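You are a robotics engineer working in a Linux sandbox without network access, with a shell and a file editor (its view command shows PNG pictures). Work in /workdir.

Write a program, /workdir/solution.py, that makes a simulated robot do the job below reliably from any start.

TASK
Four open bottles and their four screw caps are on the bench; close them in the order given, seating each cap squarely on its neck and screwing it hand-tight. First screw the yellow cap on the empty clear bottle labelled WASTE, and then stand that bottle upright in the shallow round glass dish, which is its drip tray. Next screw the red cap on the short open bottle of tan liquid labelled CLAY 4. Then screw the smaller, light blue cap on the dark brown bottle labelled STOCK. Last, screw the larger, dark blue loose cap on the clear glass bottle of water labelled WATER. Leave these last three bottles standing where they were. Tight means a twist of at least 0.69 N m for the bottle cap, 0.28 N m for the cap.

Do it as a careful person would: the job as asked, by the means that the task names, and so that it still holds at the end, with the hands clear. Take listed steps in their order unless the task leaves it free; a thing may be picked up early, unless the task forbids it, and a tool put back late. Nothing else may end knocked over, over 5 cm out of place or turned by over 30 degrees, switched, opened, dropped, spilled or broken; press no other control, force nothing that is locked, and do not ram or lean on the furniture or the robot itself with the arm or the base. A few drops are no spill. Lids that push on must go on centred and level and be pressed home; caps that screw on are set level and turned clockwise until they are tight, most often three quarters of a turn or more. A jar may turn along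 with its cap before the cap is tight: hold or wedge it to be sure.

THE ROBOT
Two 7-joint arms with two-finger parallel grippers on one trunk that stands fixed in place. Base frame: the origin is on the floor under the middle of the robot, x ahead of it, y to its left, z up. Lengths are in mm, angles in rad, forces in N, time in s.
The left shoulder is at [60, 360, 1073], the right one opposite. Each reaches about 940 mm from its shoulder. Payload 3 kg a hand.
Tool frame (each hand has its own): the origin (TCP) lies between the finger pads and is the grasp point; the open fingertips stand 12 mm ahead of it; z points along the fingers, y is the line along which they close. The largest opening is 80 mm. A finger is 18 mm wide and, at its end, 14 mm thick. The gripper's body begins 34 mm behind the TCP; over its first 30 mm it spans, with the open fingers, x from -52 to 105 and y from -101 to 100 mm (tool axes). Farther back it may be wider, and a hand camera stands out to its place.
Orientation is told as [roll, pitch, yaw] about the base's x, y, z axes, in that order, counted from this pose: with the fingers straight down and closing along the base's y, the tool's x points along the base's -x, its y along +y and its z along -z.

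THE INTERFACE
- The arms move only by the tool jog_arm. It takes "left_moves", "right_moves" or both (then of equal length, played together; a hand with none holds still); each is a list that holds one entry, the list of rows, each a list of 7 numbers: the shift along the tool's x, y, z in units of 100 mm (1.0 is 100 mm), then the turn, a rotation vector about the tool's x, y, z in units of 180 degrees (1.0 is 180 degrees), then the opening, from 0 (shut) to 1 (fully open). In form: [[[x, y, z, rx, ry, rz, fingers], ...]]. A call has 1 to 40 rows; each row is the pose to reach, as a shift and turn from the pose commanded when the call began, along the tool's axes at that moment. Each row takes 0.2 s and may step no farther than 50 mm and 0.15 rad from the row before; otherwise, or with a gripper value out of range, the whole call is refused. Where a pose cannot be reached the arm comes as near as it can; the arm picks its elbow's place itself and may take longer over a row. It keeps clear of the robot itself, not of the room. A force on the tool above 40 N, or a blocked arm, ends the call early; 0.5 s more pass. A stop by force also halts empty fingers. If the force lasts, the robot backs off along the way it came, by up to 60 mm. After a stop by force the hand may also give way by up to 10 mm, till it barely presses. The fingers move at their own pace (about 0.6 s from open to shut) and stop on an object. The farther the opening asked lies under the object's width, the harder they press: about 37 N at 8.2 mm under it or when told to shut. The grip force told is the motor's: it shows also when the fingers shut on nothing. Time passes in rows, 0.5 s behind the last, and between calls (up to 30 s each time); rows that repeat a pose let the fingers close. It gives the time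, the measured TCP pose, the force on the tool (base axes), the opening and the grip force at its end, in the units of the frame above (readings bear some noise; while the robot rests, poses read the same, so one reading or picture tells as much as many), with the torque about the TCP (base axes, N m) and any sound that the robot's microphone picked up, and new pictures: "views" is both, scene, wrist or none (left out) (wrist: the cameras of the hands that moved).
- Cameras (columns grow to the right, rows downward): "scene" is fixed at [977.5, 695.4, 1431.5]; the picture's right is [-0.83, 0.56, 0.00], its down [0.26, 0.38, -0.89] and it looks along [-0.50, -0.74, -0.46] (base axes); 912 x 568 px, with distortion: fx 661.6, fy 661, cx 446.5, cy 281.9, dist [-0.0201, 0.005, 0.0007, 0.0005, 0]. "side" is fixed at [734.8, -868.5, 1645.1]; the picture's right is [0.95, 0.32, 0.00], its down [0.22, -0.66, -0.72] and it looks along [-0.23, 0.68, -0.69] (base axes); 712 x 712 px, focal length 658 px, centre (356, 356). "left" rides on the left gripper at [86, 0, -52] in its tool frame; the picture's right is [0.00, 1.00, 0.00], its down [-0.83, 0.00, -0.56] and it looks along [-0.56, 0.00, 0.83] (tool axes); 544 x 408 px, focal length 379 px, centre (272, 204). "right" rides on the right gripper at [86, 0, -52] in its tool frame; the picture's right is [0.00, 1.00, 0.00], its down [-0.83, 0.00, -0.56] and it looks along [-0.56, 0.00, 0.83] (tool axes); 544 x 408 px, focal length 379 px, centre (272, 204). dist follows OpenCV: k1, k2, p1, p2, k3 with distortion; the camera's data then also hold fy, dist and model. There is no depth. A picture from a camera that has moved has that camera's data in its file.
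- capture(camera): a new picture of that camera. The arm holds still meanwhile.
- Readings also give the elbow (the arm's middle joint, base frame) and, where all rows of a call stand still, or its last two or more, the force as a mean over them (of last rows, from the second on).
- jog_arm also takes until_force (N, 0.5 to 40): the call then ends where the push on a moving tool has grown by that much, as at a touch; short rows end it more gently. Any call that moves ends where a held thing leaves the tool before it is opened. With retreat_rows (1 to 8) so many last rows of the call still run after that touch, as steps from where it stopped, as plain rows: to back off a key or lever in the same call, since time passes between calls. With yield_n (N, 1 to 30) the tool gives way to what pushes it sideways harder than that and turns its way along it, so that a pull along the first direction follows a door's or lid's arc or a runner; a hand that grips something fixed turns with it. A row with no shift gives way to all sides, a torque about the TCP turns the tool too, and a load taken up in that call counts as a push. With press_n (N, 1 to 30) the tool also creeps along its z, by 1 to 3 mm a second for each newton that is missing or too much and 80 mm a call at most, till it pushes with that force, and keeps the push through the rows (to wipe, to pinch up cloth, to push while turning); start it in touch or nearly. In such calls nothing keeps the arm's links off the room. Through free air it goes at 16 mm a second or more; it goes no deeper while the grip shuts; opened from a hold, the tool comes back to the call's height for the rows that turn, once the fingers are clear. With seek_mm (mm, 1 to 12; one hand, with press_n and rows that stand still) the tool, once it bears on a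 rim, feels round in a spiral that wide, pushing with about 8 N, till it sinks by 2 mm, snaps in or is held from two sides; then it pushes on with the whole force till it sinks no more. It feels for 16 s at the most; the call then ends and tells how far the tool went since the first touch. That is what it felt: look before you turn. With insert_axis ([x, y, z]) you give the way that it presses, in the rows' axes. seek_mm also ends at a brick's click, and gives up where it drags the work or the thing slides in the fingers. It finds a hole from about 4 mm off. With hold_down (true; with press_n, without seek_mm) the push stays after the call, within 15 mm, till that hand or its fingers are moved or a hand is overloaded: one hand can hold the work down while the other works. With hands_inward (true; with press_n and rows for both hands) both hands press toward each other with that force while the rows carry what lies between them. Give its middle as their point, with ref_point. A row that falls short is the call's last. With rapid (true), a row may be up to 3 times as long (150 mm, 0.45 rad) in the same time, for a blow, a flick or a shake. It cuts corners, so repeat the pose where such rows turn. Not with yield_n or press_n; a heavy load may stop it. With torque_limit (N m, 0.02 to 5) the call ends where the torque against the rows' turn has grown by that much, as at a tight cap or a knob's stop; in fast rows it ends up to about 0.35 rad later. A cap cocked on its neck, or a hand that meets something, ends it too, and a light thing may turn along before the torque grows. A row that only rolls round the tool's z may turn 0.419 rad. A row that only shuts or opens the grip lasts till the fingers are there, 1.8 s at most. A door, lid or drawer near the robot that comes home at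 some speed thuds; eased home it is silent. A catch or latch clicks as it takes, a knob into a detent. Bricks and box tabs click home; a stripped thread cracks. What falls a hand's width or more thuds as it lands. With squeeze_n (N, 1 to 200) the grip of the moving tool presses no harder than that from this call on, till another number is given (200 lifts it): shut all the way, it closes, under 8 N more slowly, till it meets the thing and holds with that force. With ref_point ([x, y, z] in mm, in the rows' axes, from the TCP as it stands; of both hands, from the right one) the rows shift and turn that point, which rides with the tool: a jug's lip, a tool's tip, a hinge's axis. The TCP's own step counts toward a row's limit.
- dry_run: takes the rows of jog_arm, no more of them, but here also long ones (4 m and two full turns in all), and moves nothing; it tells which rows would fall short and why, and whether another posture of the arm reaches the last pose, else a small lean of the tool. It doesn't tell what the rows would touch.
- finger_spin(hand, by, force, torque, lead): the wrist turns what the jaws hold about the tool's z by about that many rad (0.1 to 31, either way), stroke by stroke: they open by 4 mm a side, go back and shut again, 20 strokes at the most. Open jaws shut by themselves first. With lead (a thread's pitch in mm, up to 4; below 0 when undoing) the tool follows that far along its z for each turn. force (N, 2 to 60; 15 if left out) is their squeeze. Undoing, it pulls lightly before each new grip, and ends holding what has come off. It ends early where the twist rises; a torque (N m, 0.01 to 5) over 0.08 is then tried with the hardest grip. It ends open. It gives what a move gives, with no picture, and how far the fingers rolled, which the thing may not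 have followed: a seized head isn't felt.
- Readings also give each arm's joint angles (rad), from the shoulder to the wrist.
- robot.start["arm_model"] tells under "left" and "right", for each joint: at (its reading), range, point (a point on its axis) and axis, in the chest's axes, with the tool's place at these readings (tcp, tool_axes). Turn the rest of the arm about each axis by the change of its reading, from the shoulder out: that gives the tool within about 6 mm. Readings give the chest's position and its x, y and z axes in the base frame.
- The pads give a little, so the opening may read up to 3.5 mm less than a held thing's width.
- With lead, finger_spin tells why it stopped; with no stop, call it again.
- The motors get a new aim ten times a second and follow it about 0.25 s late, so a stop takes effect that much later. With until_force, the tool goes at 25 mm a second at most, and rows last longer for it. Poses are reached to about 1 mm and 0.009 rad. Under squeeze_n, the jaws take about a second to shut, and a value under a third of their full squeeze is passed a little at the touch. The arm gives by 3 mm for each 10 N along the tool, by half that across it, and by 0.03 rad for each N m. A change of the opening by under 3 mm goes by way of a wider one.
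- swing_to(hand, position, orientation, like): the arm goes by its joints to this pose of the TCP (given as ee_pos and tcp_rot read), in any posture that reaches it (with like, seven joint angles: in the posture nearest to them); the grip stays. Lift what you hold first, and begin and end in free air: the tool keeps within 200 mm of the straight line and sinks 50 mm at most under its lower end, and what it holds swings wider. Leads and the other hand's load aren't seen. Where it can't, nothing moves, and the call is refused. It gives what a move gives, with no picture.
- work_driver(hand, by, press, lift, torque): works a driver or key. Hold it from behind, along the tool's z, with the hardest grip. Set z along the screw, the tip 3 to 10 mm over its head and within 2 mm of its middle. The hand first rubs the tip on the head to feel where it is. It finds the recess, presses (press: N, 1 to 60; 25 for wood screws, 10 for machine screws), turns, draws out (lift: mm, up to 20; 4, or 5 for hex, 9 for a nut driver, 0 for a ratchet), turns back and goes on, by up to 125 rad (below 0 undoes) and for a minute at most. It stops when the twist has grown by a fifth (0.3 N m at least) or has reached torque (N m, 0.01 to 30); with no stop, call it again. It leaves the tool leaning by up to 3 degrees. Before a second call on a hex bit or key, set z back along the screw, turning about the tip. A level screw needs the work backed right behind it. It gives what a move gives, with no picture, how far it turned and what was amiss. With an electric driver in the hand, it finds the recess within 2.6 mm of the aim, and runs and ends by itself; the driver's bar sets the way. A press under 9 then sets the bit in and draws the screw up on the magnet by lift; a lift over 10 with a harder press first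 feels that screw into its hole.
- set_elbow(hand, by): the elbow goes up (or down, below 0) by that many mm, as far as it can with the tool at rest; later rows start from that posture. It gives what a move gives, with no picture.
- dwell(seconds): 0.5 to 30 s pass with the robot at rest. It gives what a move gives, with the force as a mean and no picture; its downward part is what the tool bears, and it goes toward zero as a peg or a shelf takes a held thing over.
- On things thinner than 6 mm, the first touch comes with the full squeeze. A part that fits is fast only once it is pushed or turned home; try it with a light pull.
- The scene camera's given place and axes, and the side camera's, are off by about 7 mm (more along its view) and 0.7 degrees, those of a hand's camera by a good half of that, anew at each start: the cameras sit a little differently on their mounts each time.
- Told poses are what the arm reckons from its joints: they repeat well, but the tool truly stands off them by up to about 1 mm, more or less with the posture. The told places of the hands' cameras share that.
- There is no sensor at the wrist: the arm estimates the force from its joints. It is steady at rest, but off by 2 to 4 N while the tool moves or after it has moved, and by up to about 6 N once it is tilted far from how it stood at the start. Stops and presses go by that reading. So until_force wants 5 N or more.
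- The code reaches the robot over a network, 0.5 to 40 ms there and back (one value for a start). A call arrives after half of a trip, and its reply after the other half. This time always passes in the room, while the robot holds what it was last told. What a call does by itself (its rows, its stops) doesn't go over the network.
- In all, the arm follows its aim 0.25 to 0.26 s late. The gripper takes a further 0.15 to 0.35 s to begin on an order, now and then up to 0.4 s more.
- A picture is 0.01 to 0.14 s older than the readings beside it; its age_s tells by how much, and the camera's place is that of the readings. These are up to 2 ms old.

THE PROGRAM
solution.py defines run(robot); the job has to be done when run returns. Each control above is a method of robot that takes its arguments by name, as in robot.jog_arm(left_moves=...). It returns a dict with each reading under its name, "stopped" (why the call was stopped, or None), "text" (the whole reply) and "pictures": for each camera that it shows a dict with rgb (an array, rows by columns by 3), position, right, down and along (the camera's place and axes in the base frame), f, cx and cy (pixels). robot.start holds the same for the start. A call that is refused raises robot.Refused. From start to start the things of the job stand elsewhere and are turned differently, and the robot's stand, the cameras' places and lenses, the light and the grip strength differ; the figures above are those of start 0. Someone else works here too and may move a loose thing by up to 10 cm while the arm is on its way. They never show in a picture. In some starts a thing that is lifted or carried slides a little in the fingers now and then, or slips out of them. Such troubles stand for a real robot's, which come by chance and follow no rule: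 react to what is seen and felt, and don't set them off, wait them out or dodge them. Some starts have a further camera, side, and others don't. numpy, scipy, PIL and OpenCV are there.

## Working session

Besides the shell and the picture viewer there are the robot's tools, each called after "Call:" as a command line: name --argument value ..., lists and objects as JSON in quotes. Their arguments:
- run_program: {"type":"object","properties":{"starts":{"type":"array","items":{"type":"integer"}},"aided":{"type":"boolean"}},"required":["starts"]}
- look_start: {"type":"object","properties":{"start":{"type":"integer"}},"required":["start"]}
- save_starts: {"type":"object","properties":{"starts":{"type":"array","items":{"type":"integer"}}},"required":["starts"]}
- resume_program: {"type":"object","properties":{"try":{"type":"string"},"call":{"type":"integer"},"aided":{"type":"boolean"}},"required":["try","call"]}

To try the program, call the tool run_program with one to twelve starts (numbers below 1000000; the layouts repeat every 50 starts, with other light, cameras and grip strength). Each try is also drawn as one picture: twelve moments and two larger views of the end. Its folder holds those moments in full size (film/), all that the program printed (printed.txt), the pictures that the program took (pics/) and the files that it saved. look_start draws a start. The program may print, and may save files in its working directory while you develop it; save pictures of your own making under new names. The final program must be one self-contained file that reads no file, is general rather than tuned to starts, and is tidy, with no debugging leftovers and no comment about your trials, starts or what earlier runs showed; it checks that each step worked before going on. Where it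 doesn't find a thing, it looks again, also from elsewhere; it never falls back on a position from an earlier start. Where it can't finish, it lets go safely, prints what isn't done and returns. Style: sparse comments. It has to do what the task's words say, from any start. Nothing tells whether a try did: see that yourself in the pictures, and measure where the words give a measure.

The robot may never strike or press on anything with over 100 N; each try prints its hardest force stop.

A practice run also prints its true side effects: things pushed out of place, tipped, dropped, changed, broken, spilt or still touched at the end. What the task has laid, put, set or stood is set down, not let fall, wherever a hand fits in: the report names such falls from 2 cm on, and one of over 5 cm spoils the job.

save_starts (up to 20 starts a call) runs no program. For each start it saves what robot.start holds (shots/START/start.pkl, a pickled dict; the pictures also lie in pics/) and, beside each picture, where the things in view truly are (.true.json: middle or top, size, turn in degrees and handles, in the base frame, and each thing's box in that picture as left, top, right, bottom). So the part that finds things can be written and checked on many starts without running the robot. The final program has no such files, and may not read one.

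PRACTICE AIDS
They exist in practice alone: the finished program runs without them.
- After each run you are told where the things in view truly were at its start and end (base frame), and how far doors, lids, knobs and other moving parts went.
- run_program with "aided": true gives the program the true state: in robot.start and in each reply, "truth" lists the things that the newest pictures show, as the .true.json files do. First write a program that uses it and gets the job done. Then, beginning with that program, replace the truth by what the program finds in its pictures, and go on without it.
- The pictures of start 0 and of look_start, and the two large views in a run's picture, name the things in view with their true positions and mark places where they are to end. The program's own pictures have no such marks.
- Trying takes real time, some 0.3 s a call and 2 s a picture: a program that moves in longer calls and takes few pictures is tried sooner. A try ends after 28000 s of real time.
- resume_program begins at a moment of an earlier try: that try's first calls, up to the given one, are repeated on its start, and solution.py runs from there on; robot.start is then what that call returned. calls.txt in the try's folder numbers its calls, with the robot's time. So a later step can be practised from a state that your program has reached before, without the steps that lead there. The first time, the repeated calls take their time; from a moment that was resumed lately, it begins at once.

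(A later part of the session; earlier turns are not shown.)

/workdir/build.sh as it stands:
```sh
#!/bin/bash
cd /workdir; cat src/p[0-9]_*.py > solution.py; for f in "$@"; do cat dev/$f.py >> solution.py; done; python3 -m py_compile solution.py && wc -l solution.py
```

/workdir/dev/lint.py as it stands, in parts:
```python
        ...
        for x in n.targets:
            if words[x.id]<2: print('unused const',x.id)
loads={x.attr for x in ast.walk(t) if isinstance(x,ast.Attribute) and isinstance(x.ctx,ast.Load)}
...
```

```bash
cd /workdir && cat src/p6_job.py
```

```text
# Cap, bottle, and the twist that counts as tight in N m.
PAIRS = [('yellow cap', 'WASTE bottle', 0.69), ('red cap', 'CLAY 4 bottle', 0.69),
         ('light blue cap', 'STOCK bottle', 0.28), ('dark blue cap', 'WATER bottle', 0.69)]
TWIST_MARGIN = 0.4
PRESS_DEPTH = 9.0
DISH_FLOOR = 4.0
DISH_LIFT = 37.0


def grip_width(thing):
    return 2 * thing.cylinders()[-1][0] - 2


def likeliest_offset(misses):
    """Where the neck most likely is, given the offsets at which the cap has met its rim."""
    offsets = np.mgrid[-4:4.1:0.25, -4:4.1:0.25].reshape(2, -1).T
    odds = 1 / (1 + dot(offsets, offsets) / 3) ** 3
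    for miss in misses:
        odds *= 1 - np.exp(-dot(offsets - miss, offsets - miss) ** 2)
    return offsets[odds.argmax()]


def surely_above(twists, least):
    """The more of the last readings agree, the less margin their mean needs."""
    return any(np.mean(twists[-n:]) > least + TWIST_MARGIN / math.sqrt(n) for n in range(1, len(twists) + 1))


class Job:
    def __init__(self, robot):
        readings = dict(robot.start)
        self.robot = robot
        self.arms = [Arm(robot, name, readings) for name in ('left', 'right')]
        self.scene = Scene(self.arms)
        self.planner = Planner(self.arms, self.scene.bench)
        self.homes = {}
        self.holding = None

    def plan(self, *left_out):
        return self.planner.without(self.scene.things, *left_out)

    def capping(self, cap, bottle):
        return self.planner.capping(cap, bottle, self.scene.things)

    def hover(self, arm, thing, yaw, tilt):
        """Brings the hand over a thing and measures its place from there."""
        self.scene.make_way(arm)
        height = max(thing.top + 55, 185)
        if arm.load:
            arm.go(self.plan(arm.load).ferry(arm, thing.xy, height, yaw, tilt), step=30)
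        else:
            back = (height - thing.top + 20) * math.tan(0.28 - tilt) - 100
            arm.travel(thing.xy - max(back, 0) * heading(yaw), height, yaw, tilt)
        view = arm.look()
        if self.scene.confirm(thing, view) is False:
            raise Trouble(f'the {thing.name} is no longer where it was')
        return view

    def grasp(self, arm, thing, yaw, tilt):
        self.hover(arm, thing, yaw, tilt)
        self.grip(arm, thing, above(thing.xy, thing.top - BITE))

    def grip(self, arm, thing, tcp, axis=UP):
        arm.opening = AJAR
        arm.climb(tcp[2] - BENCH, tcp, until_force=9)
        arm.shut(grip_width(thing))
        closing = arm.tool[:2, 1]
        thing.xy = thing.xy + closing * (closing @ (arm.tcp[:2] - thing.xy))
        arm.attach(thing, axis)

    def set_down(self, arm):
        arm.land(0.0)
        arm.load.foot = 0.0
        self.let_go(arm)

    def let_go(self, arm):
        arm.open(AJAR)
        if arm.tcp[2] < BENCH + 180:
            arm.climb(185, step=25)

    def resting_place(self, arm, cap, tilt, near, suits):
        """The nearest spot that suits and on which this hand can lay a cap, with the yaw for that; or None."""
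        for xy in self.plan(cap).spots(cap, near):
            laid = Thing(cap.name, xy)
            yaw = self.plan(cap).grip_yaw(arm, laid, tilt)
            if yaw is not None and suits(laid):
                return xy, yaw
        return None

    def lay_aside(self, arm, suits=lambda laid: True, near=None):
        """Puts the cap in the hand on a spot from which it can be taken anew."""
        cap, tilt = arm.load, np.clip(arm.level_tilt(), *STEEPEST)
        place = self.resting_place(arm, cap, tilt, cap.xy if near is None else near, suits)
        if not place:
            raise Trouble(f'there is no room to lay the {cap.name} down')
        xy, yaw = place
        self.scene.make_way(arm)
        arm.go(self.plan(cap).ferry(arm, xy, 185, yaw, tilt), step=30)
        arm.climb(cap.kind.height + 35, xy, step=12)
        self.set_down(arm)

    def retrieve(self, cap, bottle):
        """Sees to it that a cap that has slipped out is upright again, on the bench or on its neck."""
        for _ in range(5):
            middle, axis = self.scene.seek_fallen(cap)
            upper = axis if axis[2] > -0.3 else -axis
            foot = middle - cap.kind.height / 2 * upper
            cap.xy, cap.foot = foot[:2], foot[2] - BENCH
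            on_neck = distance(cap.xy, bottle.xy) < 4 and abs(cap.foot - bottle.kind.thread) < 5
            if axis[2] > 0.985 and (cap.foot < 7 or on_neck):
                cap.astray = False
                if on_neck:
                    self.scene.join(cap, bottle)
                return
            tcp = middle + axis * axis[2] * (cap.kind.height / 2 - BITE)
            grip = self.plan(cap).fallen_grip(tcp, upper)
            if not grip:
                self.make_room(cap)
                continue
            arm, yaw, tilt = grip
            self.scene.make_way(arm)
            arm.travel(tcp, 205, yaw, tilt)
            self.grip(arm, cap, tcp, upper)
            arm.climb(185, step=25)
            if axis @ arm.tool[:, 2] > 0.8:
                arm = self.turn_over(arm)
            self.lay_aside(arm, near=middle[:2])
        raise Trouble(f'the {cap.name} does not come to lie upright')

    def turn_over(self, giver):
        """Passes a cap that is held by its open end to the other hand, which takes it by its top."""
        cap, taker = giver.load, next(arm for arm in self.arms if arm is not giver)
        tool = from_side(-giver.side * math.pi / 2) @ Rot.from_euler('y', giver.level_tilt()).as_matrix()
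        facing = from_side(giver.side * math.pi / 2) @ Rot.from_euler('z', taker.side * math.pi / 2).as_matrix()
        ahead = facing[:, 2]
        self.scene.park(giver)
        giver.swing((above((560, 0), LOOKOUT), tool))
        tcp = above(cap.xy, cap.foot) + BITE * ahead
        taker.open()
        taker.swing((tcp - 80 * ahead, facing))
        try:
            taker.go([(tcp, facing)], step=15, until_force=9)
            taker.shut(grip_width(cap))
            giver.open()
            foot = tcp + (cap.kind.height - BITE) * ahead
            cap.xy, cap.foot = foot[:2], foot[2] - BENCH
            taker.attach(cap, -ahead)
        finally:
            if not taker.load:
                taker.open()
            giver.go(giver.shifted(110 * ahead), step=25)
        self.scene.park(giver)
        self.scene.park(taker)
        return taker

    def relocate(self, bottle, suits):
        """Carries a bottle to the nearest spot that suits; gives what `suits` made of that spot, or None."""
        for xy in self.plan(bottle).spots(bottle, bottle.xy):
            found = suits(bottle.at(xy))
            route = found and self.plan(bottle).route(bottle, xy, self.arms)
            if route:
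                self.carry(bottle, route)
                return found
        return None

    def bring_together(self, cap, bottle):
        """Moves a cap or its bottle, so that one hand can reach both."""
        def stroke(placed, least=0.9):
            return self.plan(cap, bottle).best_stroke(self.arms, placed.xy, bottle.kind.height, least=least)

        if not stroke(bottle, 0.45) and self.relocate(bottle, stroke):
            return
        for tilt, arm in itertools.product(TILTS, self.arms):
            yaw = self.plan(cap).grip_yaw(arm, cap, tilt)
            place = yaw is not None and self.resting_place(arm, cap, tilt, bottle.xy,
                                                           lambda laid: self.capping(laid, bottle))
            if place:
                self.grasp(arm, cap, yaw, tilt)
                return self.lay_aside(arm, near=place[0])
        self.make_room(cap)

    def make_room(self, thing):
        """Moves a bottle aside that keeps the hands from a thing."""
        bottles = [t for t in self.scene.things if t.kind.neck and 0 < distance(t.xy, thing.xy) < 145]
        for bottle in sorted(bottles, key=lambda bottle: distance(bottle.xy, thing.xy)):
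            if self.relocate(bottle, lambda placed: distance(placed.xy, thing.xy) > 165):
                return
        self.scene.map_again(thing.xy)
        raise Trouble(f'no hand fits round the {thing.name}')

    def put_on(self, cap, bottle):
        """Sets a cap on its bottle and starts it on the thread."""
        self.scene.review(bottle.xy, cap.xy)
        self.empty_hands()
        if cap.astray:
            self.retrieve(cap, bottle)
        if bottle.cap:
            return self.start_anew(bottle)
        plan = self.capping(cap, bottle)
        if not plan:
            self.bring_together(cap, bottle)
            raise Trouble(f'no arm reaches both the {cap.name} and the {bottle.name}')
        yaw, stroke = plan
        self.grasp(stroke.arm, cap, yaw, stroke.tilt)
        try:
            self.seat(stroke, cap, bottle)
        except Trouble:
            # The bottle may have been moved, so the cap goes down well away from it.
            if stroke.arm.load:
                self.lay_aside(stroke.arm, lambda laid: distance(laid.xy, bottle.xy) > 245)
            raise
        self.start_thread(stroke, bottle)

    def start_anew(self, bottle):
        stroke = self.plan(bottle).best_stroke(self.arms, bottle.xy, bottle.kind.height)
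        if not stroke:
            raise Trouble(f'no hand fits round the {bottle.cap.name}')
        self.hover(stroke.arm, bottle, stroke.first, stroke.tilt)
        self.start_thread(stroke, bottle)

    def seat(self, stroke, cap, bottle):
        """Lowers the cap over the neck; where it meets the rim, tries a little to the side."""
        arm, rim, thread = stroke.arm, bottle.top, bottle.kind.thread
        for tries in (9, 14, 20):
            if not self.scene.gauge_cap(arm, self.hover(arm, bottle, stroke.first, stroke.tilt)):
                self.lay_aside(arm)
                raise Trouble(f'the {cap.name} has slid in the fingers')
            arm.go(arm.shifted(np.r_[bottle.xy - cap.xy, rim + 14 - cap.foot]), until_force=9)
            arm.follow(arm.shifted(np.r_[bottle.xy - cap.xy, -9.0]), step=3.0, until_force=6)
            misses = []
            while len(misses) < tries:
                arm.follow(arm.shifted(np.r_[bottle.xy + likeliest_offset(misses) - cap.xy, 0.0]))
                if not arm.touch_down(cap.foot - thread + 10):
                    raise Trouble(f'the {bottle.name} is no longer under its cap')
                if cap.foot < rim - 7:
                    if cap.foot > thread + 2:
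                        arm.touch_down(cap.foot - thread + 4, 9)
                    return self.scene.join(cap, bottle)
                misses.append(cap.xy - bottle.xy)
                arm.follow(arm.shifted(4.0 * UP))
        raise Trouble(f'the {cap.name} does not go over the neck')

    def start_thread(self, stroke, bottle):
        """Lets the cap settle squarely on the thread and gives it its first turn, pressing the bottle to the bench."""
        arm, span = stroke.arm, stroke.first - stroke.last
        count = math.ceil((FIRST_TURN - 0.35) / span)
        angle = min(span, FIRST_TURN / count)
        for k in range(count):
            arm.open(AJAR)
            if k:
                arm.screw(bottle.xy, -angle, pitch=0.0)
            arm.climb(bottle.top - BITE, bottle.xy, until_force=9)
            arm.shut(grip_width(bottle))
            arm.follow(arm.shifted(-PRESS_DEPTH * UP), step=2.0)
            if arm.screw(bottle.xy, angle):
                raise Trouble(f'the hand met something while turning the {bottle.cap.name}')
            arm.follow(arm.shifted((arm.tcp - arm.aim[0]) * UP))
        self.let_go(arm)
        bottle.cap_level, bottle.threaded = bottle.kind.thread - PITCH * FIRST_TURN / (2 * math.pi), True

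    def lift(self, bottle, route):
        """Takes a bottle by its head and sees that it comes along."""
        arm = route.arm
        self.grasp(arm, bottle, arm.bearing(bottle.xy) + route.offset, route.tilt)
        self.homes.setdefault(bottle, (bottle.xy, arm))
        stood = bottle.foot
        arm.climb(arm.tcp[2] - BENCH + LOW_LIFT, step=8)
        if self.scene.left_behind(bottle, stood, arm.look()):
            arm.touch_down(LOW_LIFT + 8)
            self.let_go(arm)
            bottle.foot, bottle.threaded = stood, False
            raise Trouble(f'the {bottle.name} did not come along with the hand')

    def carry(self, bottle, route, dish=None):
        """Takes a bottle along a route, low over the bench."""
        arm = route.arm
        self.lift(bottle, route)
        height = arm.tcp[2] - BENCH - bottle.foot + route.lift
        way = [arm.within_reach(arm.bearing(xy), arm.range_to(xy), height, route.offset, route.tilt)
               for xy in route.path]
        arm.climb(height, step=8)
        arm.go(way, step=15)
        if route.lift > DISH_LIFT:
            arm.climb(height - route.lift + DISH_LIFT, route.path[-1], until_force=9)
        view = arm.look()
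        self.scene.gauge_bottle(arm, view)
        if not dish:
            arm.follow(arm.shifted(np.r_[route.path[-1] - bottle.xy, 0.0]), step=5)
            self.set_down(arm)
            if not self.scene.confirm(bottle, arm.look()):
                raise Trouble(f'the {bottle.name} does not stand where it was set down')
            return
        if self.scene.confirm(dish, view, 0.15) is not False:
            arm.follow(arm.shifted(np.r_[dish.xy - bottle.xy, 0.0]), step=5)
            if arm.land(DISH_FLOOR):
                bottle.foot = DISH_FLOOR
                return self.let_go(arm)
        arm.go(way[::-1], step=15)
        arm.climb(height - route.lift + DISH_LIFT, route.path[0], until_force=9)
        raise Trouble('the dish is no longer where it was')

    def tighten(self, bottle, least):
        """One hand holds the bottle while the other turns its cap home."""
        def tightening(placed):
            return self.plan(bottle).tightening(bottle, placed.xy)

        self.scene.review(bottle.xy, span=400)
        if not bottle.threaded:
            self.start_anew(bottle)
        plan = tightening(bottle) or self.relocate(bottle, tightening)
        if not plan:
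            self.make_room(bottle)
            raise Trouble(f'the hands find no room round the {bottle.name}')
        hold, stroke = plan
        self.planner.tried.append((bottle.xy, hold.azimuth))
        self.take_hold(bottle, hold)
        self.turn_home(bottle, hold.arm, stroke, least)
        self.scene.park(stroke.arm)
        self.release_hold()
        self.planner.tried.clear()

    def take_hold(self, bottle, hold):
        arm, way = hold.arm, hold_way(bottle.xy, hold)
        self.scene.make_way(arm)
        self.scene.park(arm)
        arm.open()
        self.holding = arm, way
        arm.swing(way[0], hold.posture[0])
        arm.go(way[1:2])
        twin = bottle.at(bottle.xy)
        if not self.scene.confirm(twin, arm.look(), 0.15) or distance(twin.xy, bottle.xy) > 6:
            raise Trouble(f'the {bottle.name} is no longer where it was')
        arm.go(way[2:5], until_force=10)
        arm.go(way[5:], step=8, until_force=10)
        arm.shut(2 * bottle.kind.body[1][0])
        closing = arm.tool[:2, 1]
        bottle.xy = bottle.xy + closing * (closing @ (arm.tcp[:2] - bottle.xy))

    def release_hold(self):
        arm, way = self.holding
        arm.open()
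        reached = int(np.argmin([np.linalg.norm(p - arm.tcp) for p, _ in way[:5]]))
        if reached == 4:
            arm.go(way[4:5], step=10)
        arm.go(way[reached::-1], step=25)
        self.scene.park(arm)
        self.holding = None

    def turn_home(self, bottle, holder, stroke, least):
        """Long strokes till the twist rises, then small steps till both hands feel that it is tight."""
        def felt():
            return (arm.twist(axis) - holder.twist(axis)) / 2

        arm, axis = stroke.arm, bottle.xy
        arm.travel(axis, bottle.top + 55, stroke.first, stroke.tilt)
        arm.opening = AJAR
        arm.climb(bottle.top - BITE, axis, until_force=9)
        first, span = arm.station()[3], stroke.first - stroke.last
        idle, twists, total, wary = [], [], 0.0, 0
        while total < 3 * math.pi:
            idle.append(felt())
            arm.shut(grip_width(bottle))
            arm.follow([arm.aim], rest=3)
            idle.append(felt())
            turned = 0.0
            while turned < span - 0.03 and not surely_above(twists, least):
                if wary:
                    if arm.screw(axis, 0.045, rest=2):
                        raise Trouble(f'the hand met something while turning the {bottle.cap.name}')
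                    wary -= 1
                elif arm.screw(axis, span - turned, 0.06, torque_limit=0.35):
                    wary = 3
                turned = first - arm.station()[3]
                twists.append(felt() - np.mean(idle))
                wary = 3 if twists[-1] > 0.2 else wary
            total += turned
            arm.open(AJAR)
            if surely_above(twists, least):
                bottle.cap_level = bottle.kind.thread - PITCH
                return self.let_go(arm)
            arm.screw(axis, -turned, pitch=0.0)
        raise Trouble(f'the {bottle.cap.name} does not get tight')

    def route_to(self, bottle, goal, arms, dish=None):
        """A route to the goal, with these arms if may be; where there is none, the bottle is set down on the way."""
        def direct(placed, arms=self.arms):
            planner = self.plan(bottle, dish) if dish else self.plan(bottle)
            return planner.route(placed, goal, arms, DISH_LIFT if dish else LOW_LIFT)

        routes = filter(None, (direct(bottle, arms), direct(bottle)))
        route = min(routes, key=lambda route: route.lift > 100, default=None) or self.relocate(bottle, direct)
        if not route:
            raise Trouble(f'no arm can carry the {bottle.name} to its place')
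        return route

    def put_back(self, bottle):
        """Brings a bottle that was moved aside home, if possible with the same arm, which undoes its turn too."""
        self.scene.review(bottle.xy, span=20)
        home, arm = self.homes.get(bottle, (bottle.xy, None))
        if distance(home, bottle.xy) > 12:
            self.scene.review(bottle.xy, home, span=250)
            self.carry(bottle, self.route_to(bottle, home, [arm]))
            if distance(home, bottle.xy) > 12:
                raise Trouble(f'the {bottle.name} does not stand where it was')
        self.homes.pop(bottle, None)

    def stand_in_dish(self, bottle, dish):
        self.scene.review(bottle.xy, span=20)
        if distance(bottle.xy, dish.xy) > 9:
            dish.occupied = False
            self.scene.review(dish.xy, bottle.xy, (dish.xy + bottle.xy) / 2, span=250)
            route = self.route_to(bottle, dish.xy, [], dish)
            self.carry(bottle, route, dish)
            dish.occupied = self.scene.shows_inside(bottle, dish, route.arm.look())
        views = (self.scene.overlook(dish.xy, variant, CRUISE) for variant in range(4))
        dish.occupied = dish.occupied or any(self.scene.shows_inside(bottle, dish, view) for view in views)
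        if not dish.occupied:
            self.scene.review(dish.xy, span=20)
            raise Trouble(f'the {bottle.name} is not seen to stand in the dish')

    def recover(self):
        """Frees the hands; a cap that is being carried stays in its hand."""
        for arm in self.arms:
            if self.holding and self.holding[0] is arm:
                continue
            if arm.load and arm.load.kind.neck:
                self.set_down(arm)
            elif not arm.load:
                self.let_go(arm)
            self.scene.park(arm)
        if self.holding:
            self.release_hold()

    def attempt(self, step, *arguments, tries=8):
        """Runs a step till it works; gives what went wrong last, or None."""
        fault = None
        for _ in range(tries):
            try:
                if fault:
                    self.recover()
                step(*arguments)
                return None
            except (Trouble, self.robot.Refused) as error:
                fault = error
        return fault

    def empty_hands(self):
        for arm in self.arms:
            if arm.load:
                self.lay_aside(arm)

    def withdraw(self):
        self.recover()
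        self.empty_hands()
        self.recover()

    def placing(self, bottle):
        if bottle.name == 'WASTE bottle':
            return f'stand the {bottle.name} in the dish', self.stand_in_dish, bottle, self.scene.named['dish']
        return f'leave the {bottle.name} where it was', self.put_back, bottle

    def steps(self):
        named = self.scene.named
        yield 'find the things', self.scene.survey
        for cap, bottle, least in PAIRS:
            yield f'put the {cap} on the {bottle}', self.put_on, named[cap], named[bottle]
            yield f'tighten the {cap}', self.tighten, named[bottle], least
            yield self.placing(named[bottle])
        for _, bottle, _ in PAIRS[:-1]:
            yield f'check the place of the {bottle}', *self.placing(named[bottle])[1:]


def run(robot):
    job = Job(robot)
    steps = list(job.steps())
    while steps:
        fault = job.attempt(*steps[0][1:])
        if fault:
            print(f'Stopped: {fault}.')
            break
        steps.pop(0)
    job.attempt(job.withdraw, tries=2)
    print('Not done: ' + '; '.join(step[0] for step in steps) if steps else 'All four bottles are closed.')
```

```bash
cd /workdir && sed -i "s/if words\[x.id\]<2/if hasattr(x,'id') and words[x.id]<2/" dev/lint.py && python3 dev/lint.py; ./build.sh dbg
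```

```text
unused local refine mount
unused local refine mount
unused attrs set()
1998 solution.py
```

Call:
run_program --starts '[376,501,503,506,509,512,515,517,520,523,526,528]'

```text
start 376: the program ran to its end; ended at 887 s after 460 calls; force stops 0; side effects: none; picture: runs/032_start376/film.png
truly, at the start (base frame, mm): waste bottle middle [610.0, 23.0, 970.0], turned 69.0 degrees; petri dish middle [734.0, -612.0, 907.0], turned -119.0 degrees; sample bottle middle [777.0, 38.0, 957.0], turned -102.0 degrees; lab bottle middle [728.0, -104.0, 968.0], turned -54.0 degrees; water bottle middle [750.0, -261.0, 970.0], turned -67.0 degrees; bottle cap middle [630.0, 180.0, 915.0], turned -90.0 degrees; bottle cap middle [700.0, 260.0, 913.0], turned -90.0 degrees; bottle cap middle [620.0, -280.0, 913.0], turned -90.0 degrees; cap middle [620.0, -160.0, 913.0], turned -90.0 degrees; long capillary tube middle [873.0, -446.0, 1072.0]; medium capillary tube middle [900.0, -329.0, 1072.0]; green capillary tube middle [884.0, -393.0, 1037.0]; gas manifold middle [872.0, -315.0, 994.0], turned -90.0 degrees; tube cap middle [939.0, 220.0, 966.0], turned -90.0 degrees
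truly, at the end (base frame, mm): waste bottle middle [733.0, -612.0, 974.0], turned 1.0 degrees; petri dish middle [734.0, -612.0, 907.0], turned -119.0 degrees; sample bottle middle [776.0, 38.0, 957.0], turned -107.0 degrees; lab bottle middle [729.0, -102.0, 968.0], turned -59.0 degrees; water bottle middle [753.0, -261.0, 970.0], turned -81.0 degrees
truly, parts that move: centrifuge mains switch turns from -12 (shut) to 12 (open) degrees: -12 at the start, -12 to -12 on the way, -12 at the end; centrifuge stop button slides from 0 (shut) to 3 (open) mm: -0 at the start, -0 to -0 on the way, -0 at the end; centrifuge start button slides from 0 (shut) to 3 (open) mm: -0 at the start, -0 to -0 on the way, -0 at the end; centrifuge lid turns from 0 (shut) to 100 (open) degrees: -0 at the start, -0 to -0 on the way, -0 at the end; top drawer slides from 0 (shut) to 475 (open) mm: 0 at the start, 0 to 0 on the way, 0 at the end
All four bottles are closed.
real 1687 s, cpu 26 s, calls 460, views 72

start 501: the program ran to its end; ended at 805 s after 412 calls; force stops 0; side effects: none; picture: runs/032_start501/film.png
truly, at the start (base frame, mm): waste bottle middle [613.0, 88.0, 970.0], turned -85.0 degrees; petri dish middle [638.0, -538.0, 907.0], turned 139.0 degrees; sample bottle middle [799.0, 155.0, 957.0], turned -99.0 degrees; lab bottle middle [686.0, -30.0, 968.0], turned -89.0 degrees; water bottle middle [725.0, -191.0, 970.0], turned 92.0 degrees; bottle cap middle [630.0, 230.0, 915.0], turned -90.0 degrees; bottle cap middle [620.0, -230.0, 913.0], turned -90.0 degrees; bottle cap middle [700.0, 310.0, 913.0], turned -90.0 degrees; cap middle [620.0, -110.0, 913.0], turned -90.0 degrees; tube cap middle [939.0, 270.0, 966.0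], turned -90.0 degrees; tube cap middle [939.0, 310.0, 966.0], turned -90.0 degrees; long capillary tube middle [873.0, -396.0, 1072.0]; green capillary tube middle [884.0, -343.0, 1037.0]; sample tube middle [939.0, 270.0, 936.0], turned -90.0 degrees; tube cap middle [939.0, 350.0, 966.0], turned -90.0 degrees; gas manifold middle [871.0, -265.0, 994.0], turned -90.0 degrees
truly, at the end (base frame, mm): waste bottle middle [637.0, -537.0, 974.0], turned -143.0 degrees; petri dish middle [638.0, -538.0, 907.0], turned 139.0 degrees; sample bottle middle [799.0, 154.0, 957.0], turned -99.0 degrees; lab bottle middle [692.0, -29.0, 968.0], turned -90.0 degrees; water bottle middle [725.0, -197.0, 970.0], turned 85.0 degrees; bottle cap middle [637.0, -537.0, 1034.0], turned -109.0 degrees
truly, parts that move: centrifuge mains switch turns from -12 (shut) to 12 (open) degrees: -12 at the start, -12 to -12 on the way, -12 at the end; top drawer slides from 0 (shut) to 475 (open) mm: 0 at the start, 0 to 0 on the way, 0 at the end
All four bottles are closed.
real 1212 s, cpu 20 s, calls 412, views 64

start 503: the program ran to its end; ended at 809 s after 424 calls; force stops 0; side effects: none; picture: runs/032_start503/film.png
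truly, at the start (base frame, mm): waste bottle middle [656.0, 136.0, 970.0], turned -172.0 degrees; petri dish middle [613.0, -544.0, 907.0], turned 124.0 degrees; sample bottle middle [749.0, 102.0, 957.0], turned 3.0 degrees; lab bottle middle [707.0, -15.0, 968.0], turned -173.0 degrees; water bottle middle [727.0, -188.0, 970.0], turned 11.0 degrees; bottle cap middle [630.0, 230.0, 915.0], turned -90.0 degrees; bottle cap middle [700.0, 310.0, 913.0], turned -90.0 degrees; bottle cap middle [620.0, -230.0, 913.0], turned -90.0 degrees; cap middle [620.0, -110.0, 913.0], turned -90.0 degrees
truly, at the end (base frame, mm): waste bottle middle [612.0, -543.0, 974.0], turned 116.0 degrees; petri dish middle [613.0, -544.0, 907.0], turned 124.0 degrees; sample bottle middle [751.0, 102.0, 957.0], turned -1.0 degrees; lab bottle middle [706.0, -15.0, 968.0], turned -174.0 degrees; water bottle middle [725.0, -188.0, 970.0], turned 3.0 degrees; bottle cap middle [612.0, -543.0, 1034.0], turned -118.0 degrees
truly, parts that move: centrifuge mains switch turns from -12 (shut) to 12 (open) degrees: -12 at the start, -12 to -12 on the way, -12 at the end; top drawer slides from 0 (shut) to 475 (open) mm: 0 at the start, 0 to 0 on the way, 0 at the end
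All four bottles are closed.
real 1251 s, cpu 20 s, calls 424, views 64

start 506: the program ran to its end; ended at 913 s after 475 calls; force stops 0; side effects: none; picture: runs/032_start506/film.png
truly, at the start (base frame, mm): waste bottle middle [642.0, 41.0, 970.0], turned 55.0 degrees; petri dish middle [731.0, -481.0, 907.0], turned -114.0 degrees; sample bottle middle [840.0, 135.0, 957.0], turned 77.0 degrees; lab bottle middle [750.0, -23.0, 968.0], turned -22.0 degrees; water bottle middle [816.0, -144.0, 970.0], turned -86.0 degrees; bottle cap middle [680.0, 230.0, 915.0], turned -90.0 degrees; bottle cap middle [670.0, -230.0, 913.0], turned -90.0 degrees; cap middle [670.0, -110.0, 913.0], turned -90.0 degrees; bottle cap middle [750.0, 310.0, 913.0], turned -90.0 degrees; medium capillary tube middle [950.0, -280.0, 1072.0]; long capillary tube middle [923.0, -396.0, 1072.0]; green capillary tube middle [934.0, -343.0, 1037.0]; gas manifold middle [921.0, -265.0, 994.0], turned -90.0 degrees
truly, at the end (base frame, mm): waste bottle middle [730.0, -482.0, 974.0], turned 8.0 degrees; petri dish middle [731.0, -481.0, 907.0], turned -114.0 degrees; sample bottle middle [843.0, 134.0, 957.0], turned 73.0 degrees; lab bottle middle [749.0, -23.0, 968.0], turned -23.0 degrees; water bottle middle [815.0, -143.0, 970.0], turned -85.0 degrees
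truly, parts that move: centrifuge mains switch turns from -12 (shut) to 12 (open) degrees: -12 at the start, -12 to -12 on the way, -12 at the end; top drawer slides from 0 (shut) to 475 (open) mm: 0 at the start, 0 to 0 on the way, 0 at the end
All four bottles are closed.
real 1355 s, cpu 23 s, calls 475, views 73

start 509: the program ran to its end; ended at 750 s after 371 calls; force stops 0; side effects: none; picture: runs/032_start509/film.png
truly, at the start (base frame, mm): waste bottle middle [654.0, -19.0, 970.0], turned 142.0 degrees; petri dish middle [674.0, -568.0, 907.0], turned -172.0 degrees; sample bottle middle [643.0, 153.0, 957.0], turned -4.0 degrees; lab bottle middle [707.0, -134.0, 968.0], turned 157.0 degrees; water bottle middle [650.0, -321.0, 970.0], turned 150.0 degrees; bottle cap middle [580.0, 230.0, 915.0], turned -90.0 degrees; long capillary tube middle [823.0, -396.0, 1072.0]; medium capillary tube middle [850.0, -279.0, 1072.0]; bottle cap middle [650.0, 310.0, 913.0], turned -90.0 degrees; green capillary tube middle [834.0, -343.0, 1037.0]; bottle cap middle [570.0, -230.0, 913.0], turned -90.0 degrees; gas manifold middle [822.0, -265.0, 994.0], turned -90.0 degrees; cap middle [570.0, -110.0, 913.0], turned -90.0 degrees; vial head middle [861.0, -296.0, 1000.0], turned -90.0 degrees; vial head middle [847.0, -357.0, 995.0], turned -90.0 degrees; vial head middle [837.0, -418.0, 995.0], turned -90.0 degrees
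truly, at the end (base frame, mm): waste bottle middle [674.0, -568.0, 974.0], turned 92.0 degrees; petri dish middle [674.0, -568.0, 907.0], turned -172.0 degrees; sample bottle middle [640.0, 154.0, 957.0], turned -5.0 degrees; lab bottle middle [709.0, -133.0, 968.0], turned 146.0 degrees; water bottle middle [651.0, -321.0, 970.0], turned 146.0 degrees; bottle cap middle [640.0, 154.0, 1001.0], turned -36.0 degrees
truly, parts that move: centrifuge mains switch turns from -12 (shut) to 12 (open) degrees: -12 at the start, -12 to -12 on the way, -12 at the end; centrifuge stop button slides from 0 (shut) to 3 (open) mm: -0 at the start, -0 to -0 on the way, -0 at the end; centrifuge start button slides from 0 (shut) to 3 (open) mm: -0 at the start, -0 to -0 on the way, -0 at the end; centrifuge lid turns from 0 (shut) to 100 (open) degrees: -0 at the start, -0 to -0 on the way, -0 at the end; top drawer slides from 0 (shut) to 475 (open) mm: 0 at the start, 0 to 0 on the way, 0 at the end
All four bottles are closed.
real 1125 s, cpu 18 s, calls 371, views 56

start 512: the program ran to its end; ended at 738 s after 361 calls; force stops 0; side effects: none; picture: runs/032_start512/film.png
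truly, at the start (base frame, mm): waste bottle middle [662.0, -27.0, 970.0], turned 10.0 degrees; petri dish middle [640.0, -486.0, 907.0], turned 157.0 degrees; sample bottle middle [584.0, 157.0, 957.0], turned 107.0 degrees; lab bottle middle [726.0, 79.0, 968.0], turned 17.0 degrees; water bottle middle [699.0, -190.0, 970.0], turned -56.0 degrees; bottle cap middle [580.0, 280.0, 915.0], turned -90.0 degrees; bottle cap middle [650.0, 360.0, 913.0], turned -90.0 degrees; long capillary tube middle [823.0, -346.0, 1072.0]; bottle cap middle [570.0, -180.0, 913.0], turned -90.0 degrees; medium capillary tube middle [850.0, -230.0, 1072.0]; green capillary tube middle [834.0, -293.0, 1037.0]; tube cap middle [889.0, 320.0, 966.0], turned -90.0 degrees; tube cap middle [889.0, 360.0, 966.0], turned -90.0 degrees; tube cap middle [889.0, 400.0, 966.0], turned -90.0 degrees; cap middle [570.0, -60.0, 913.0], turned -90.0 degrees; gas manifold middle [821.0, -215.0, 994.0], turned -90.0 degrees
truly, at the end (base frame, mm): waste bottle middle [639.0, -486.0, 974.0], turned -42.0 degrees; petri dish middle [640.0, -486.0, 907.0], turned 157.0 degrees; sample bottle middle [584.0, 156.0, 957.0], turned 101.0 degrees; lab bottle middle [727.0, 78.0, 968.0], turned 17.0 degrees; water bottle middle [699.0, -190.0, 970.0], turned -58.0 degrees; bottle cap middle [639.0, -486.0, 1034.0], turned -108.0 degrees; bottle cap middle [585.0, 156.0, 1001.0], turned -11.0 degrees
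truly, parts that move: centrifuge mains switch turns from -12 (shut) to 12 (open) degrees: -12 at the start, -12 to -12 on the way, -12 at the end; top drawer slides from 0 (shut) to 475 (open) mm: 0 at the start, 0 to 0 on the way, 0 at the end
All four bottles are closed.
real 1198 s, cpu 18 s, calls 361, views 53

start 515: the program ran to its end; ended at 857 s after 437 calls; force stops 0; side effects: none; picture: runs/032_start515/film.png
truly, at the start (base frame, mm): waste bottle middle [638.0, -11.0, 970.0], turned 104.0 degrees; petri dish middle [776.0, -589.0, 907.0], turned -19.0 degrees; sample bottle middle [750.0, 97.0, 957.0], turned 174.0 degrees; lab bottle middle [782.0, -128.0, 968.0], turned -11.0 degrees; water bottle middle [647.0, -402.0, 970.0], turned 136.0 degrees; bottle cap middle [680.0, 180.0, 915.0], turned -90.0 degrees; bottle cap middle [670.0, -280.0, 913.0], turned -90.0 degrees; bottle cap middle [750.0, 260.0, 913.0], turned -90.0 degrees; cap middle [670.0, -160.0, 913.0], turned -90.0 degrees
truly, at the end (base frame, mm): waste bottle middle [776.0, -589.0, 974.0], turned 51.0 degrees; petri dish middle [776.0, -589.0, 907.0], turned -19.0 degrees; sample bottle middle [751.0, 95.0, 957.0], turned 161.0 degrees; lab bottle middle [777.0, -131.0, 968.0], turned -12.0 degrees; water bottle middle [647.0, -402.0, 970.0], turned 127.0 degrees
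truly, parts that move: centrifuge mains switch turns from -12 (shut) to 12 (open) degrees: -12 at the start, -12 to -12 on the way, -12 at the end; top drawer slides from 0 (shut) to 475 (open) mm: 0 at the start, 0 to 0 on the way, 0 at the end
All four bottles are closed.
real 1261 s, cpu 20 s, calls 437, views 65

start 517: the program ran to its end; ended at 785 s after 391 calls; force stops 0; side effects: none; picture: runs/032_start517/film.png
truly, at the start (base frame, mm): waste bottle middle [666.0, 52.0, 970.0], turned 131.0 degrees; petri dish middle [698.0, -309.0, 907.0], turned -36.0 degrees; sample bottle middle [607.0, 158.0, 957.0], turned 168.0 degrees; lab bottle middle [771.0, 50.0, 968.0], turned -175.0 degrees; water bottle middle [737.0, -83.0, 970.0], turned -21.0 degrees; bottle cap middle [620.0, -180.0, 913.0], turned -90.0 degrees; long capillary tube middle [873.0, -346.0, 1072.0]; medium capillary tube middle [900.0, -229.0, 1072.0]; bottle cap middle [630.0, 280.0, 915.0], turned -90.0 degrees; green capillary tube middle [884.0, -293.0, 1037.0]; cap middle [620.0, -60.0, 913.0], turned -90.0 degrees; gas manifold middle [872.0, -215.0, 994.0], turned -90.0 degrees; vial head middle [897.0, -307.0, 995.0], turned -90.0 degrees; vial head middle [887.0, -368.0, 995.0], turned -90.0 degrees; vial head middle [911.0, -246.0, 1000.0], turned -90.0 degrees; bottle cap middle [700.0, 360.0, 913.0], turned -90.0 degrees
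truly, at the end (base frame, mm): waste bottle middle [697.0, -309.0, 974.0], turned 97.0 degrees; petri dish middle [698.0, -309.0, 907.0], turned -36.0 degrees; sample bottle middle [608.0, 156.0, 957.0], turned 163.0 degrees; lab bottle middle [773.0, 50.0, 968.0], turned 179.0 degrees; water bottle middle [735.0, -84.0, 970.0], turned -22.0 degrees
truly, parts that move: centrifuge mains switch turns from -12 (shut) to 12 (open) degrees: -12 at the start, -12 to -12 on the way, -12 at the end; top drawer slides from 0 (shut) to 475 (open) mm: 0 at the start, 0 to 0 on the way, 0 at the end
All four bottles are closed.
real 1198 s, cpu 21 s, calls 391, views 64

start 520: the program ran to its end; ended at 780 s after 396 calls; force stops 0; side effects: none; picture: runs/032_start520/film.png
truly, at the start (base frame, mm): waste bottle middle [585.0, 84.0, 970.0], turned -18.0 degrees; petri dish middle [714.0, -465.0, 907.0], turned 146.0 degrees; sample bottle middle [753.0, 137.0, 957.0], turned 58.0 degrees; lab bottle middle [783.0, -31.0, 968.0], turned -177.0 degrees; water bottle middle [637.0, -337.0, 970.0], turned 114.0 degrees; bottle cap middle [630.0, 230.0, 915.0], turned -90.0 degrees; bottle cap middle [620.0, -230.0, 913.0], turned -90.0 degrees; bottle cap middle [700.0, 310.0, 913.0], turned -90.0 degrees; cap middle [620.0, -110.0, 913.0], turned -90.0 degrees; tube cap middle [939.0, 270.0, 966.0], turned -90.0 degrees; tube cap middle [939.0, 310.0, 966.0], turned -90.0 degrees; tube cap middle [939.0, 350.0, 966.0], turned -90.0 degrees; medium capillary tube middle [900.0, -280.0, 1072.0]; tube cap middle [939.0, 390.0, 966.0], turned -90.0 degrees; sample tube middle [939.0, 270.0, 936.0], turned -90.0 degrees; long capillary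 tube middle [873.0, -396.0, 1072.0]
truly, at the end (base frame, mm): waste bottle middle [713.0, -465.0, 974.0], turned -86.0 degrees; petri dish middle [714.0, -465.0, 907.0], turned 146.0 degrees; sample bottle middle [753.0, 142.0, 957.0], turned 37.0 degrees; lab bottle middle [782.0, -31.0, 968.0], turned -178.0 degrees; water bottle middle [635.0, -335.0, 970.0], turned 113.0 degrees
truly, parts that move: centrifuge mains switch turns from -12 (shut) to 12 (open) degrees: -12 at the start, -12 to -12 on the way, -12 at the end; top drawer slides from 0 (shut) to 475 (open) mm: 0 at the start, 0 to 0 on the way, 0 at the end
All four bottles are closed.
real 1253 s, cpu 19 s, calls 396, views 55

start 523: the program ran to its end; ended at 851 s after 431 calls; force stops 0; side effects: none; picture: runs/032_start523/film.png
truly, at the start (base frame, mm): waste bottle middle [578.0, 77.0, 970.0], turned -92.0 degrees; petri dish middle [745.0, -558.0, 907.0], turned 4.0 degrees; sample bottle middle [751.0, 85.0, 957.0], turned -170.0 degrees; lab bottle middle [725.0, -76.0, 968.0], turned -159.0 degrees; water bottle middle [749.0, -218.0, 970.0], turned 66.0 degrees; bottle cap middle [620.0, -230.0, 913.0], turned -90.0 degrees; bottle cap middle [630.0, 230.0, 915.0], turned -90.0 degrees; bottle cap middle [700.0, 310.0, 913.0], turned -90.0 degrees; medium capillary tube middle [900.0, -279.0, 1072.0]; long capillary tube middle [873.0, -396.0, 1072.0]; cap middle [620.0, -110.0, 913.0], turned -90.0 degrees; green capillary tube middle [884.0, -343.0, 1037.0]; gas manifold middle [872.0, -265.0, 994.0], turned -90.0 degrees; vial head middle [911.0, -296.0, 1000.0], turned -90.0 degrees; vial head middle [897.0, -357.0, 995.0], turned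 -90.0 degrees; vial head middle [919.0, -233.0, 998.0], turned -90.0 degrees
truly, at the end (base frame, mm): waste bottle middle [745.0, -558.0, 974.0], turned -161.0 degrees; petri dish middle [745.0, -558.0, 907.0], turned 4.0 degrees; sample bottle middle [751.0, 85.0, 957.0], turned -177.0 degrees; lab bottle middle [726.0, -77.0, 968.0], turned -163.0 degrees; water bottle middle [751.0, -216.0, 970.0], turned 53.0 degrees
truly, parts that move: centrifuge mains switch turns from -12 (shut) to 12 (open) degrees: -12 at the start, -12 to -12 on the way, -12 at the end; top drawer slides from 0 (shut) to 475 (open) mm: 0 at the start, 0 to 0 on the way, 0 at the end
All four bottles are closed.
real 1342 s, cpu 24 s, calls 431, views 74

start 526: the program ran to its end; ended at 889 s after 449 calls; force stops 0; side effects: none; picture: runs/032_start526/film.png
truly, at the start (base frame, mm): waste bottle middle [610.0, 23.0, 970.0], turned 69.0 degrees; petri dish middle [734.0, -612.0, 907.0], turned -119.0 degrees; sample bottle middle [777.0, 38.0, 957.0], turned -102.0 degrees; lab bottle middle [728.0, -104.0, 968.0], turned -54.0 degrees; water bottle middle [750.0, -261.0, 970.0], turned -67.0 degrees; bottle cap middle [620.0, -280.0, 913.0], turned -90.0 degrees; cap middle [620.0, -160.0, 913.0], turned -90.0 degrees; bottle cap middle [630.0, 180.0, 915.0], turned -90.0 degrees; gas manifold middle [871.0, -315.0, 994.0], turned -90.0 degrees; green capillary tube middle [884.0, -393.0, 1037.0]; long capillary tube middle [873.0, -446.0, 1072.0]; bottle cap middle [700.0, 260.0, 913.0], turned -90.0 degrees
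truly, at the end (base frame, mm): waste bottle middle [733.0, -612.0, 974.0], turned 0.0 degrees; petri dish middle [734.0, -612.0, 907.0], turned -119.0 degrees; sample bottle middle [778.0, 35.0, 957.0], turned -113.0 degrees; lab bottle middle [726.0, -105.0, 968.0], turned -54.0 degrees; water bottle middle [749.0, -261.0, 970.0], turned -71.0 degrees
truly, parts that move: centrifuge mains switch turns from -12 (shut) to 12 (open) degrees: -12 at the start, -12 to -12 on the way, -12 at the end; centrifuge stop button slides from 0 (shut) to 3 (open) mm: -0 at the start, -0 to -0 on the way, -0 at the end; centrifuge lid turns from 0 (shut) to 100 (open) degrees: -0 at the start, -0 to -0 on the way, -0 at the end
All four bottles are closed.
real 1393 s, cpu 26 s, calls 449, views 73

start 528: the program ran to its end; ended at 960 s after 504 calls; force stops 0; side effects: none; picture: runs/032_start528/film.png
truly, at the start (base frame, mm): waste bottle middle [717.0, -26.0, 970.0], turned -84.0 degrees; petri dish middle [687.0, -357.0, 907.0], turned 79.0 degrees; sample bottle middle [741.0, 132.0, 957.0], turned 145.0 degrees; lab bottle middle [841.0, 17.0, 968.0], turned 63.0 degrees; water bottle middle [803.0, -199.0, 970.0], turned -68.0 degrees; bottle cap middle [680.0, 230.0, 915.0], turned -90.0 degrees; bottle cap middle [670.0, -230.0, 913.0], turned -90.0 degrees; bottle cap middle [750.0, 310.0, 913.0], turned -90.0 degrees; cap middle [670.0, -110.0, 913.0], turned -90.0 degrees; medium capillary tube middle [950.0, -280.0, 1072.0]; long capillary tube middle [923.0, -396.0, 1072.0]; green capillary tube middle [934.0, -343.0, 1037.0]; gas manifold middle [921.0, -265.0, 994.0], turned -90.0 degrees; vial head middle [961.0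, -297.0, 1000.0], turned -90.0 degrees; vial head middle [947.0, -357.0, 995.0], turned -90.0 degrees; vial head middle [969.0, -233.0, 998.0], turned -90.0 degrees
truly, at the end (base frame, mm): waste bottle middle [686.0, -358.0, 974.0], turned -114.0 degrees; petri dish middle [687.0, -357.0, 907.0], turned 79.0 degrees; sample bottle middle [742.0, 132.0, 957.0], turned 133.0 degrees; lab bottle middle [844.0, 16.0, 968.0], turned 57.0 degrees; water bottle middle [802.0, -200.0, 970.0], turned -68.0 degrees
truly, parts that move: centrifuge mains switch turns from -12 (shut) to 12 (open) degrees: -12 at the start, -12 to -12 on the way, -12 at the end; centrifuge lid turns from 0 (shut) to 100 (open) degrees: -0 at the start, -0 to -0 on the way, -0 at the end
!! 133 carry the WASTE bottle slipped out of the fingers
All four bottles are closed.
real 1443 s, cpu 22 s, calls 504, views 76
```

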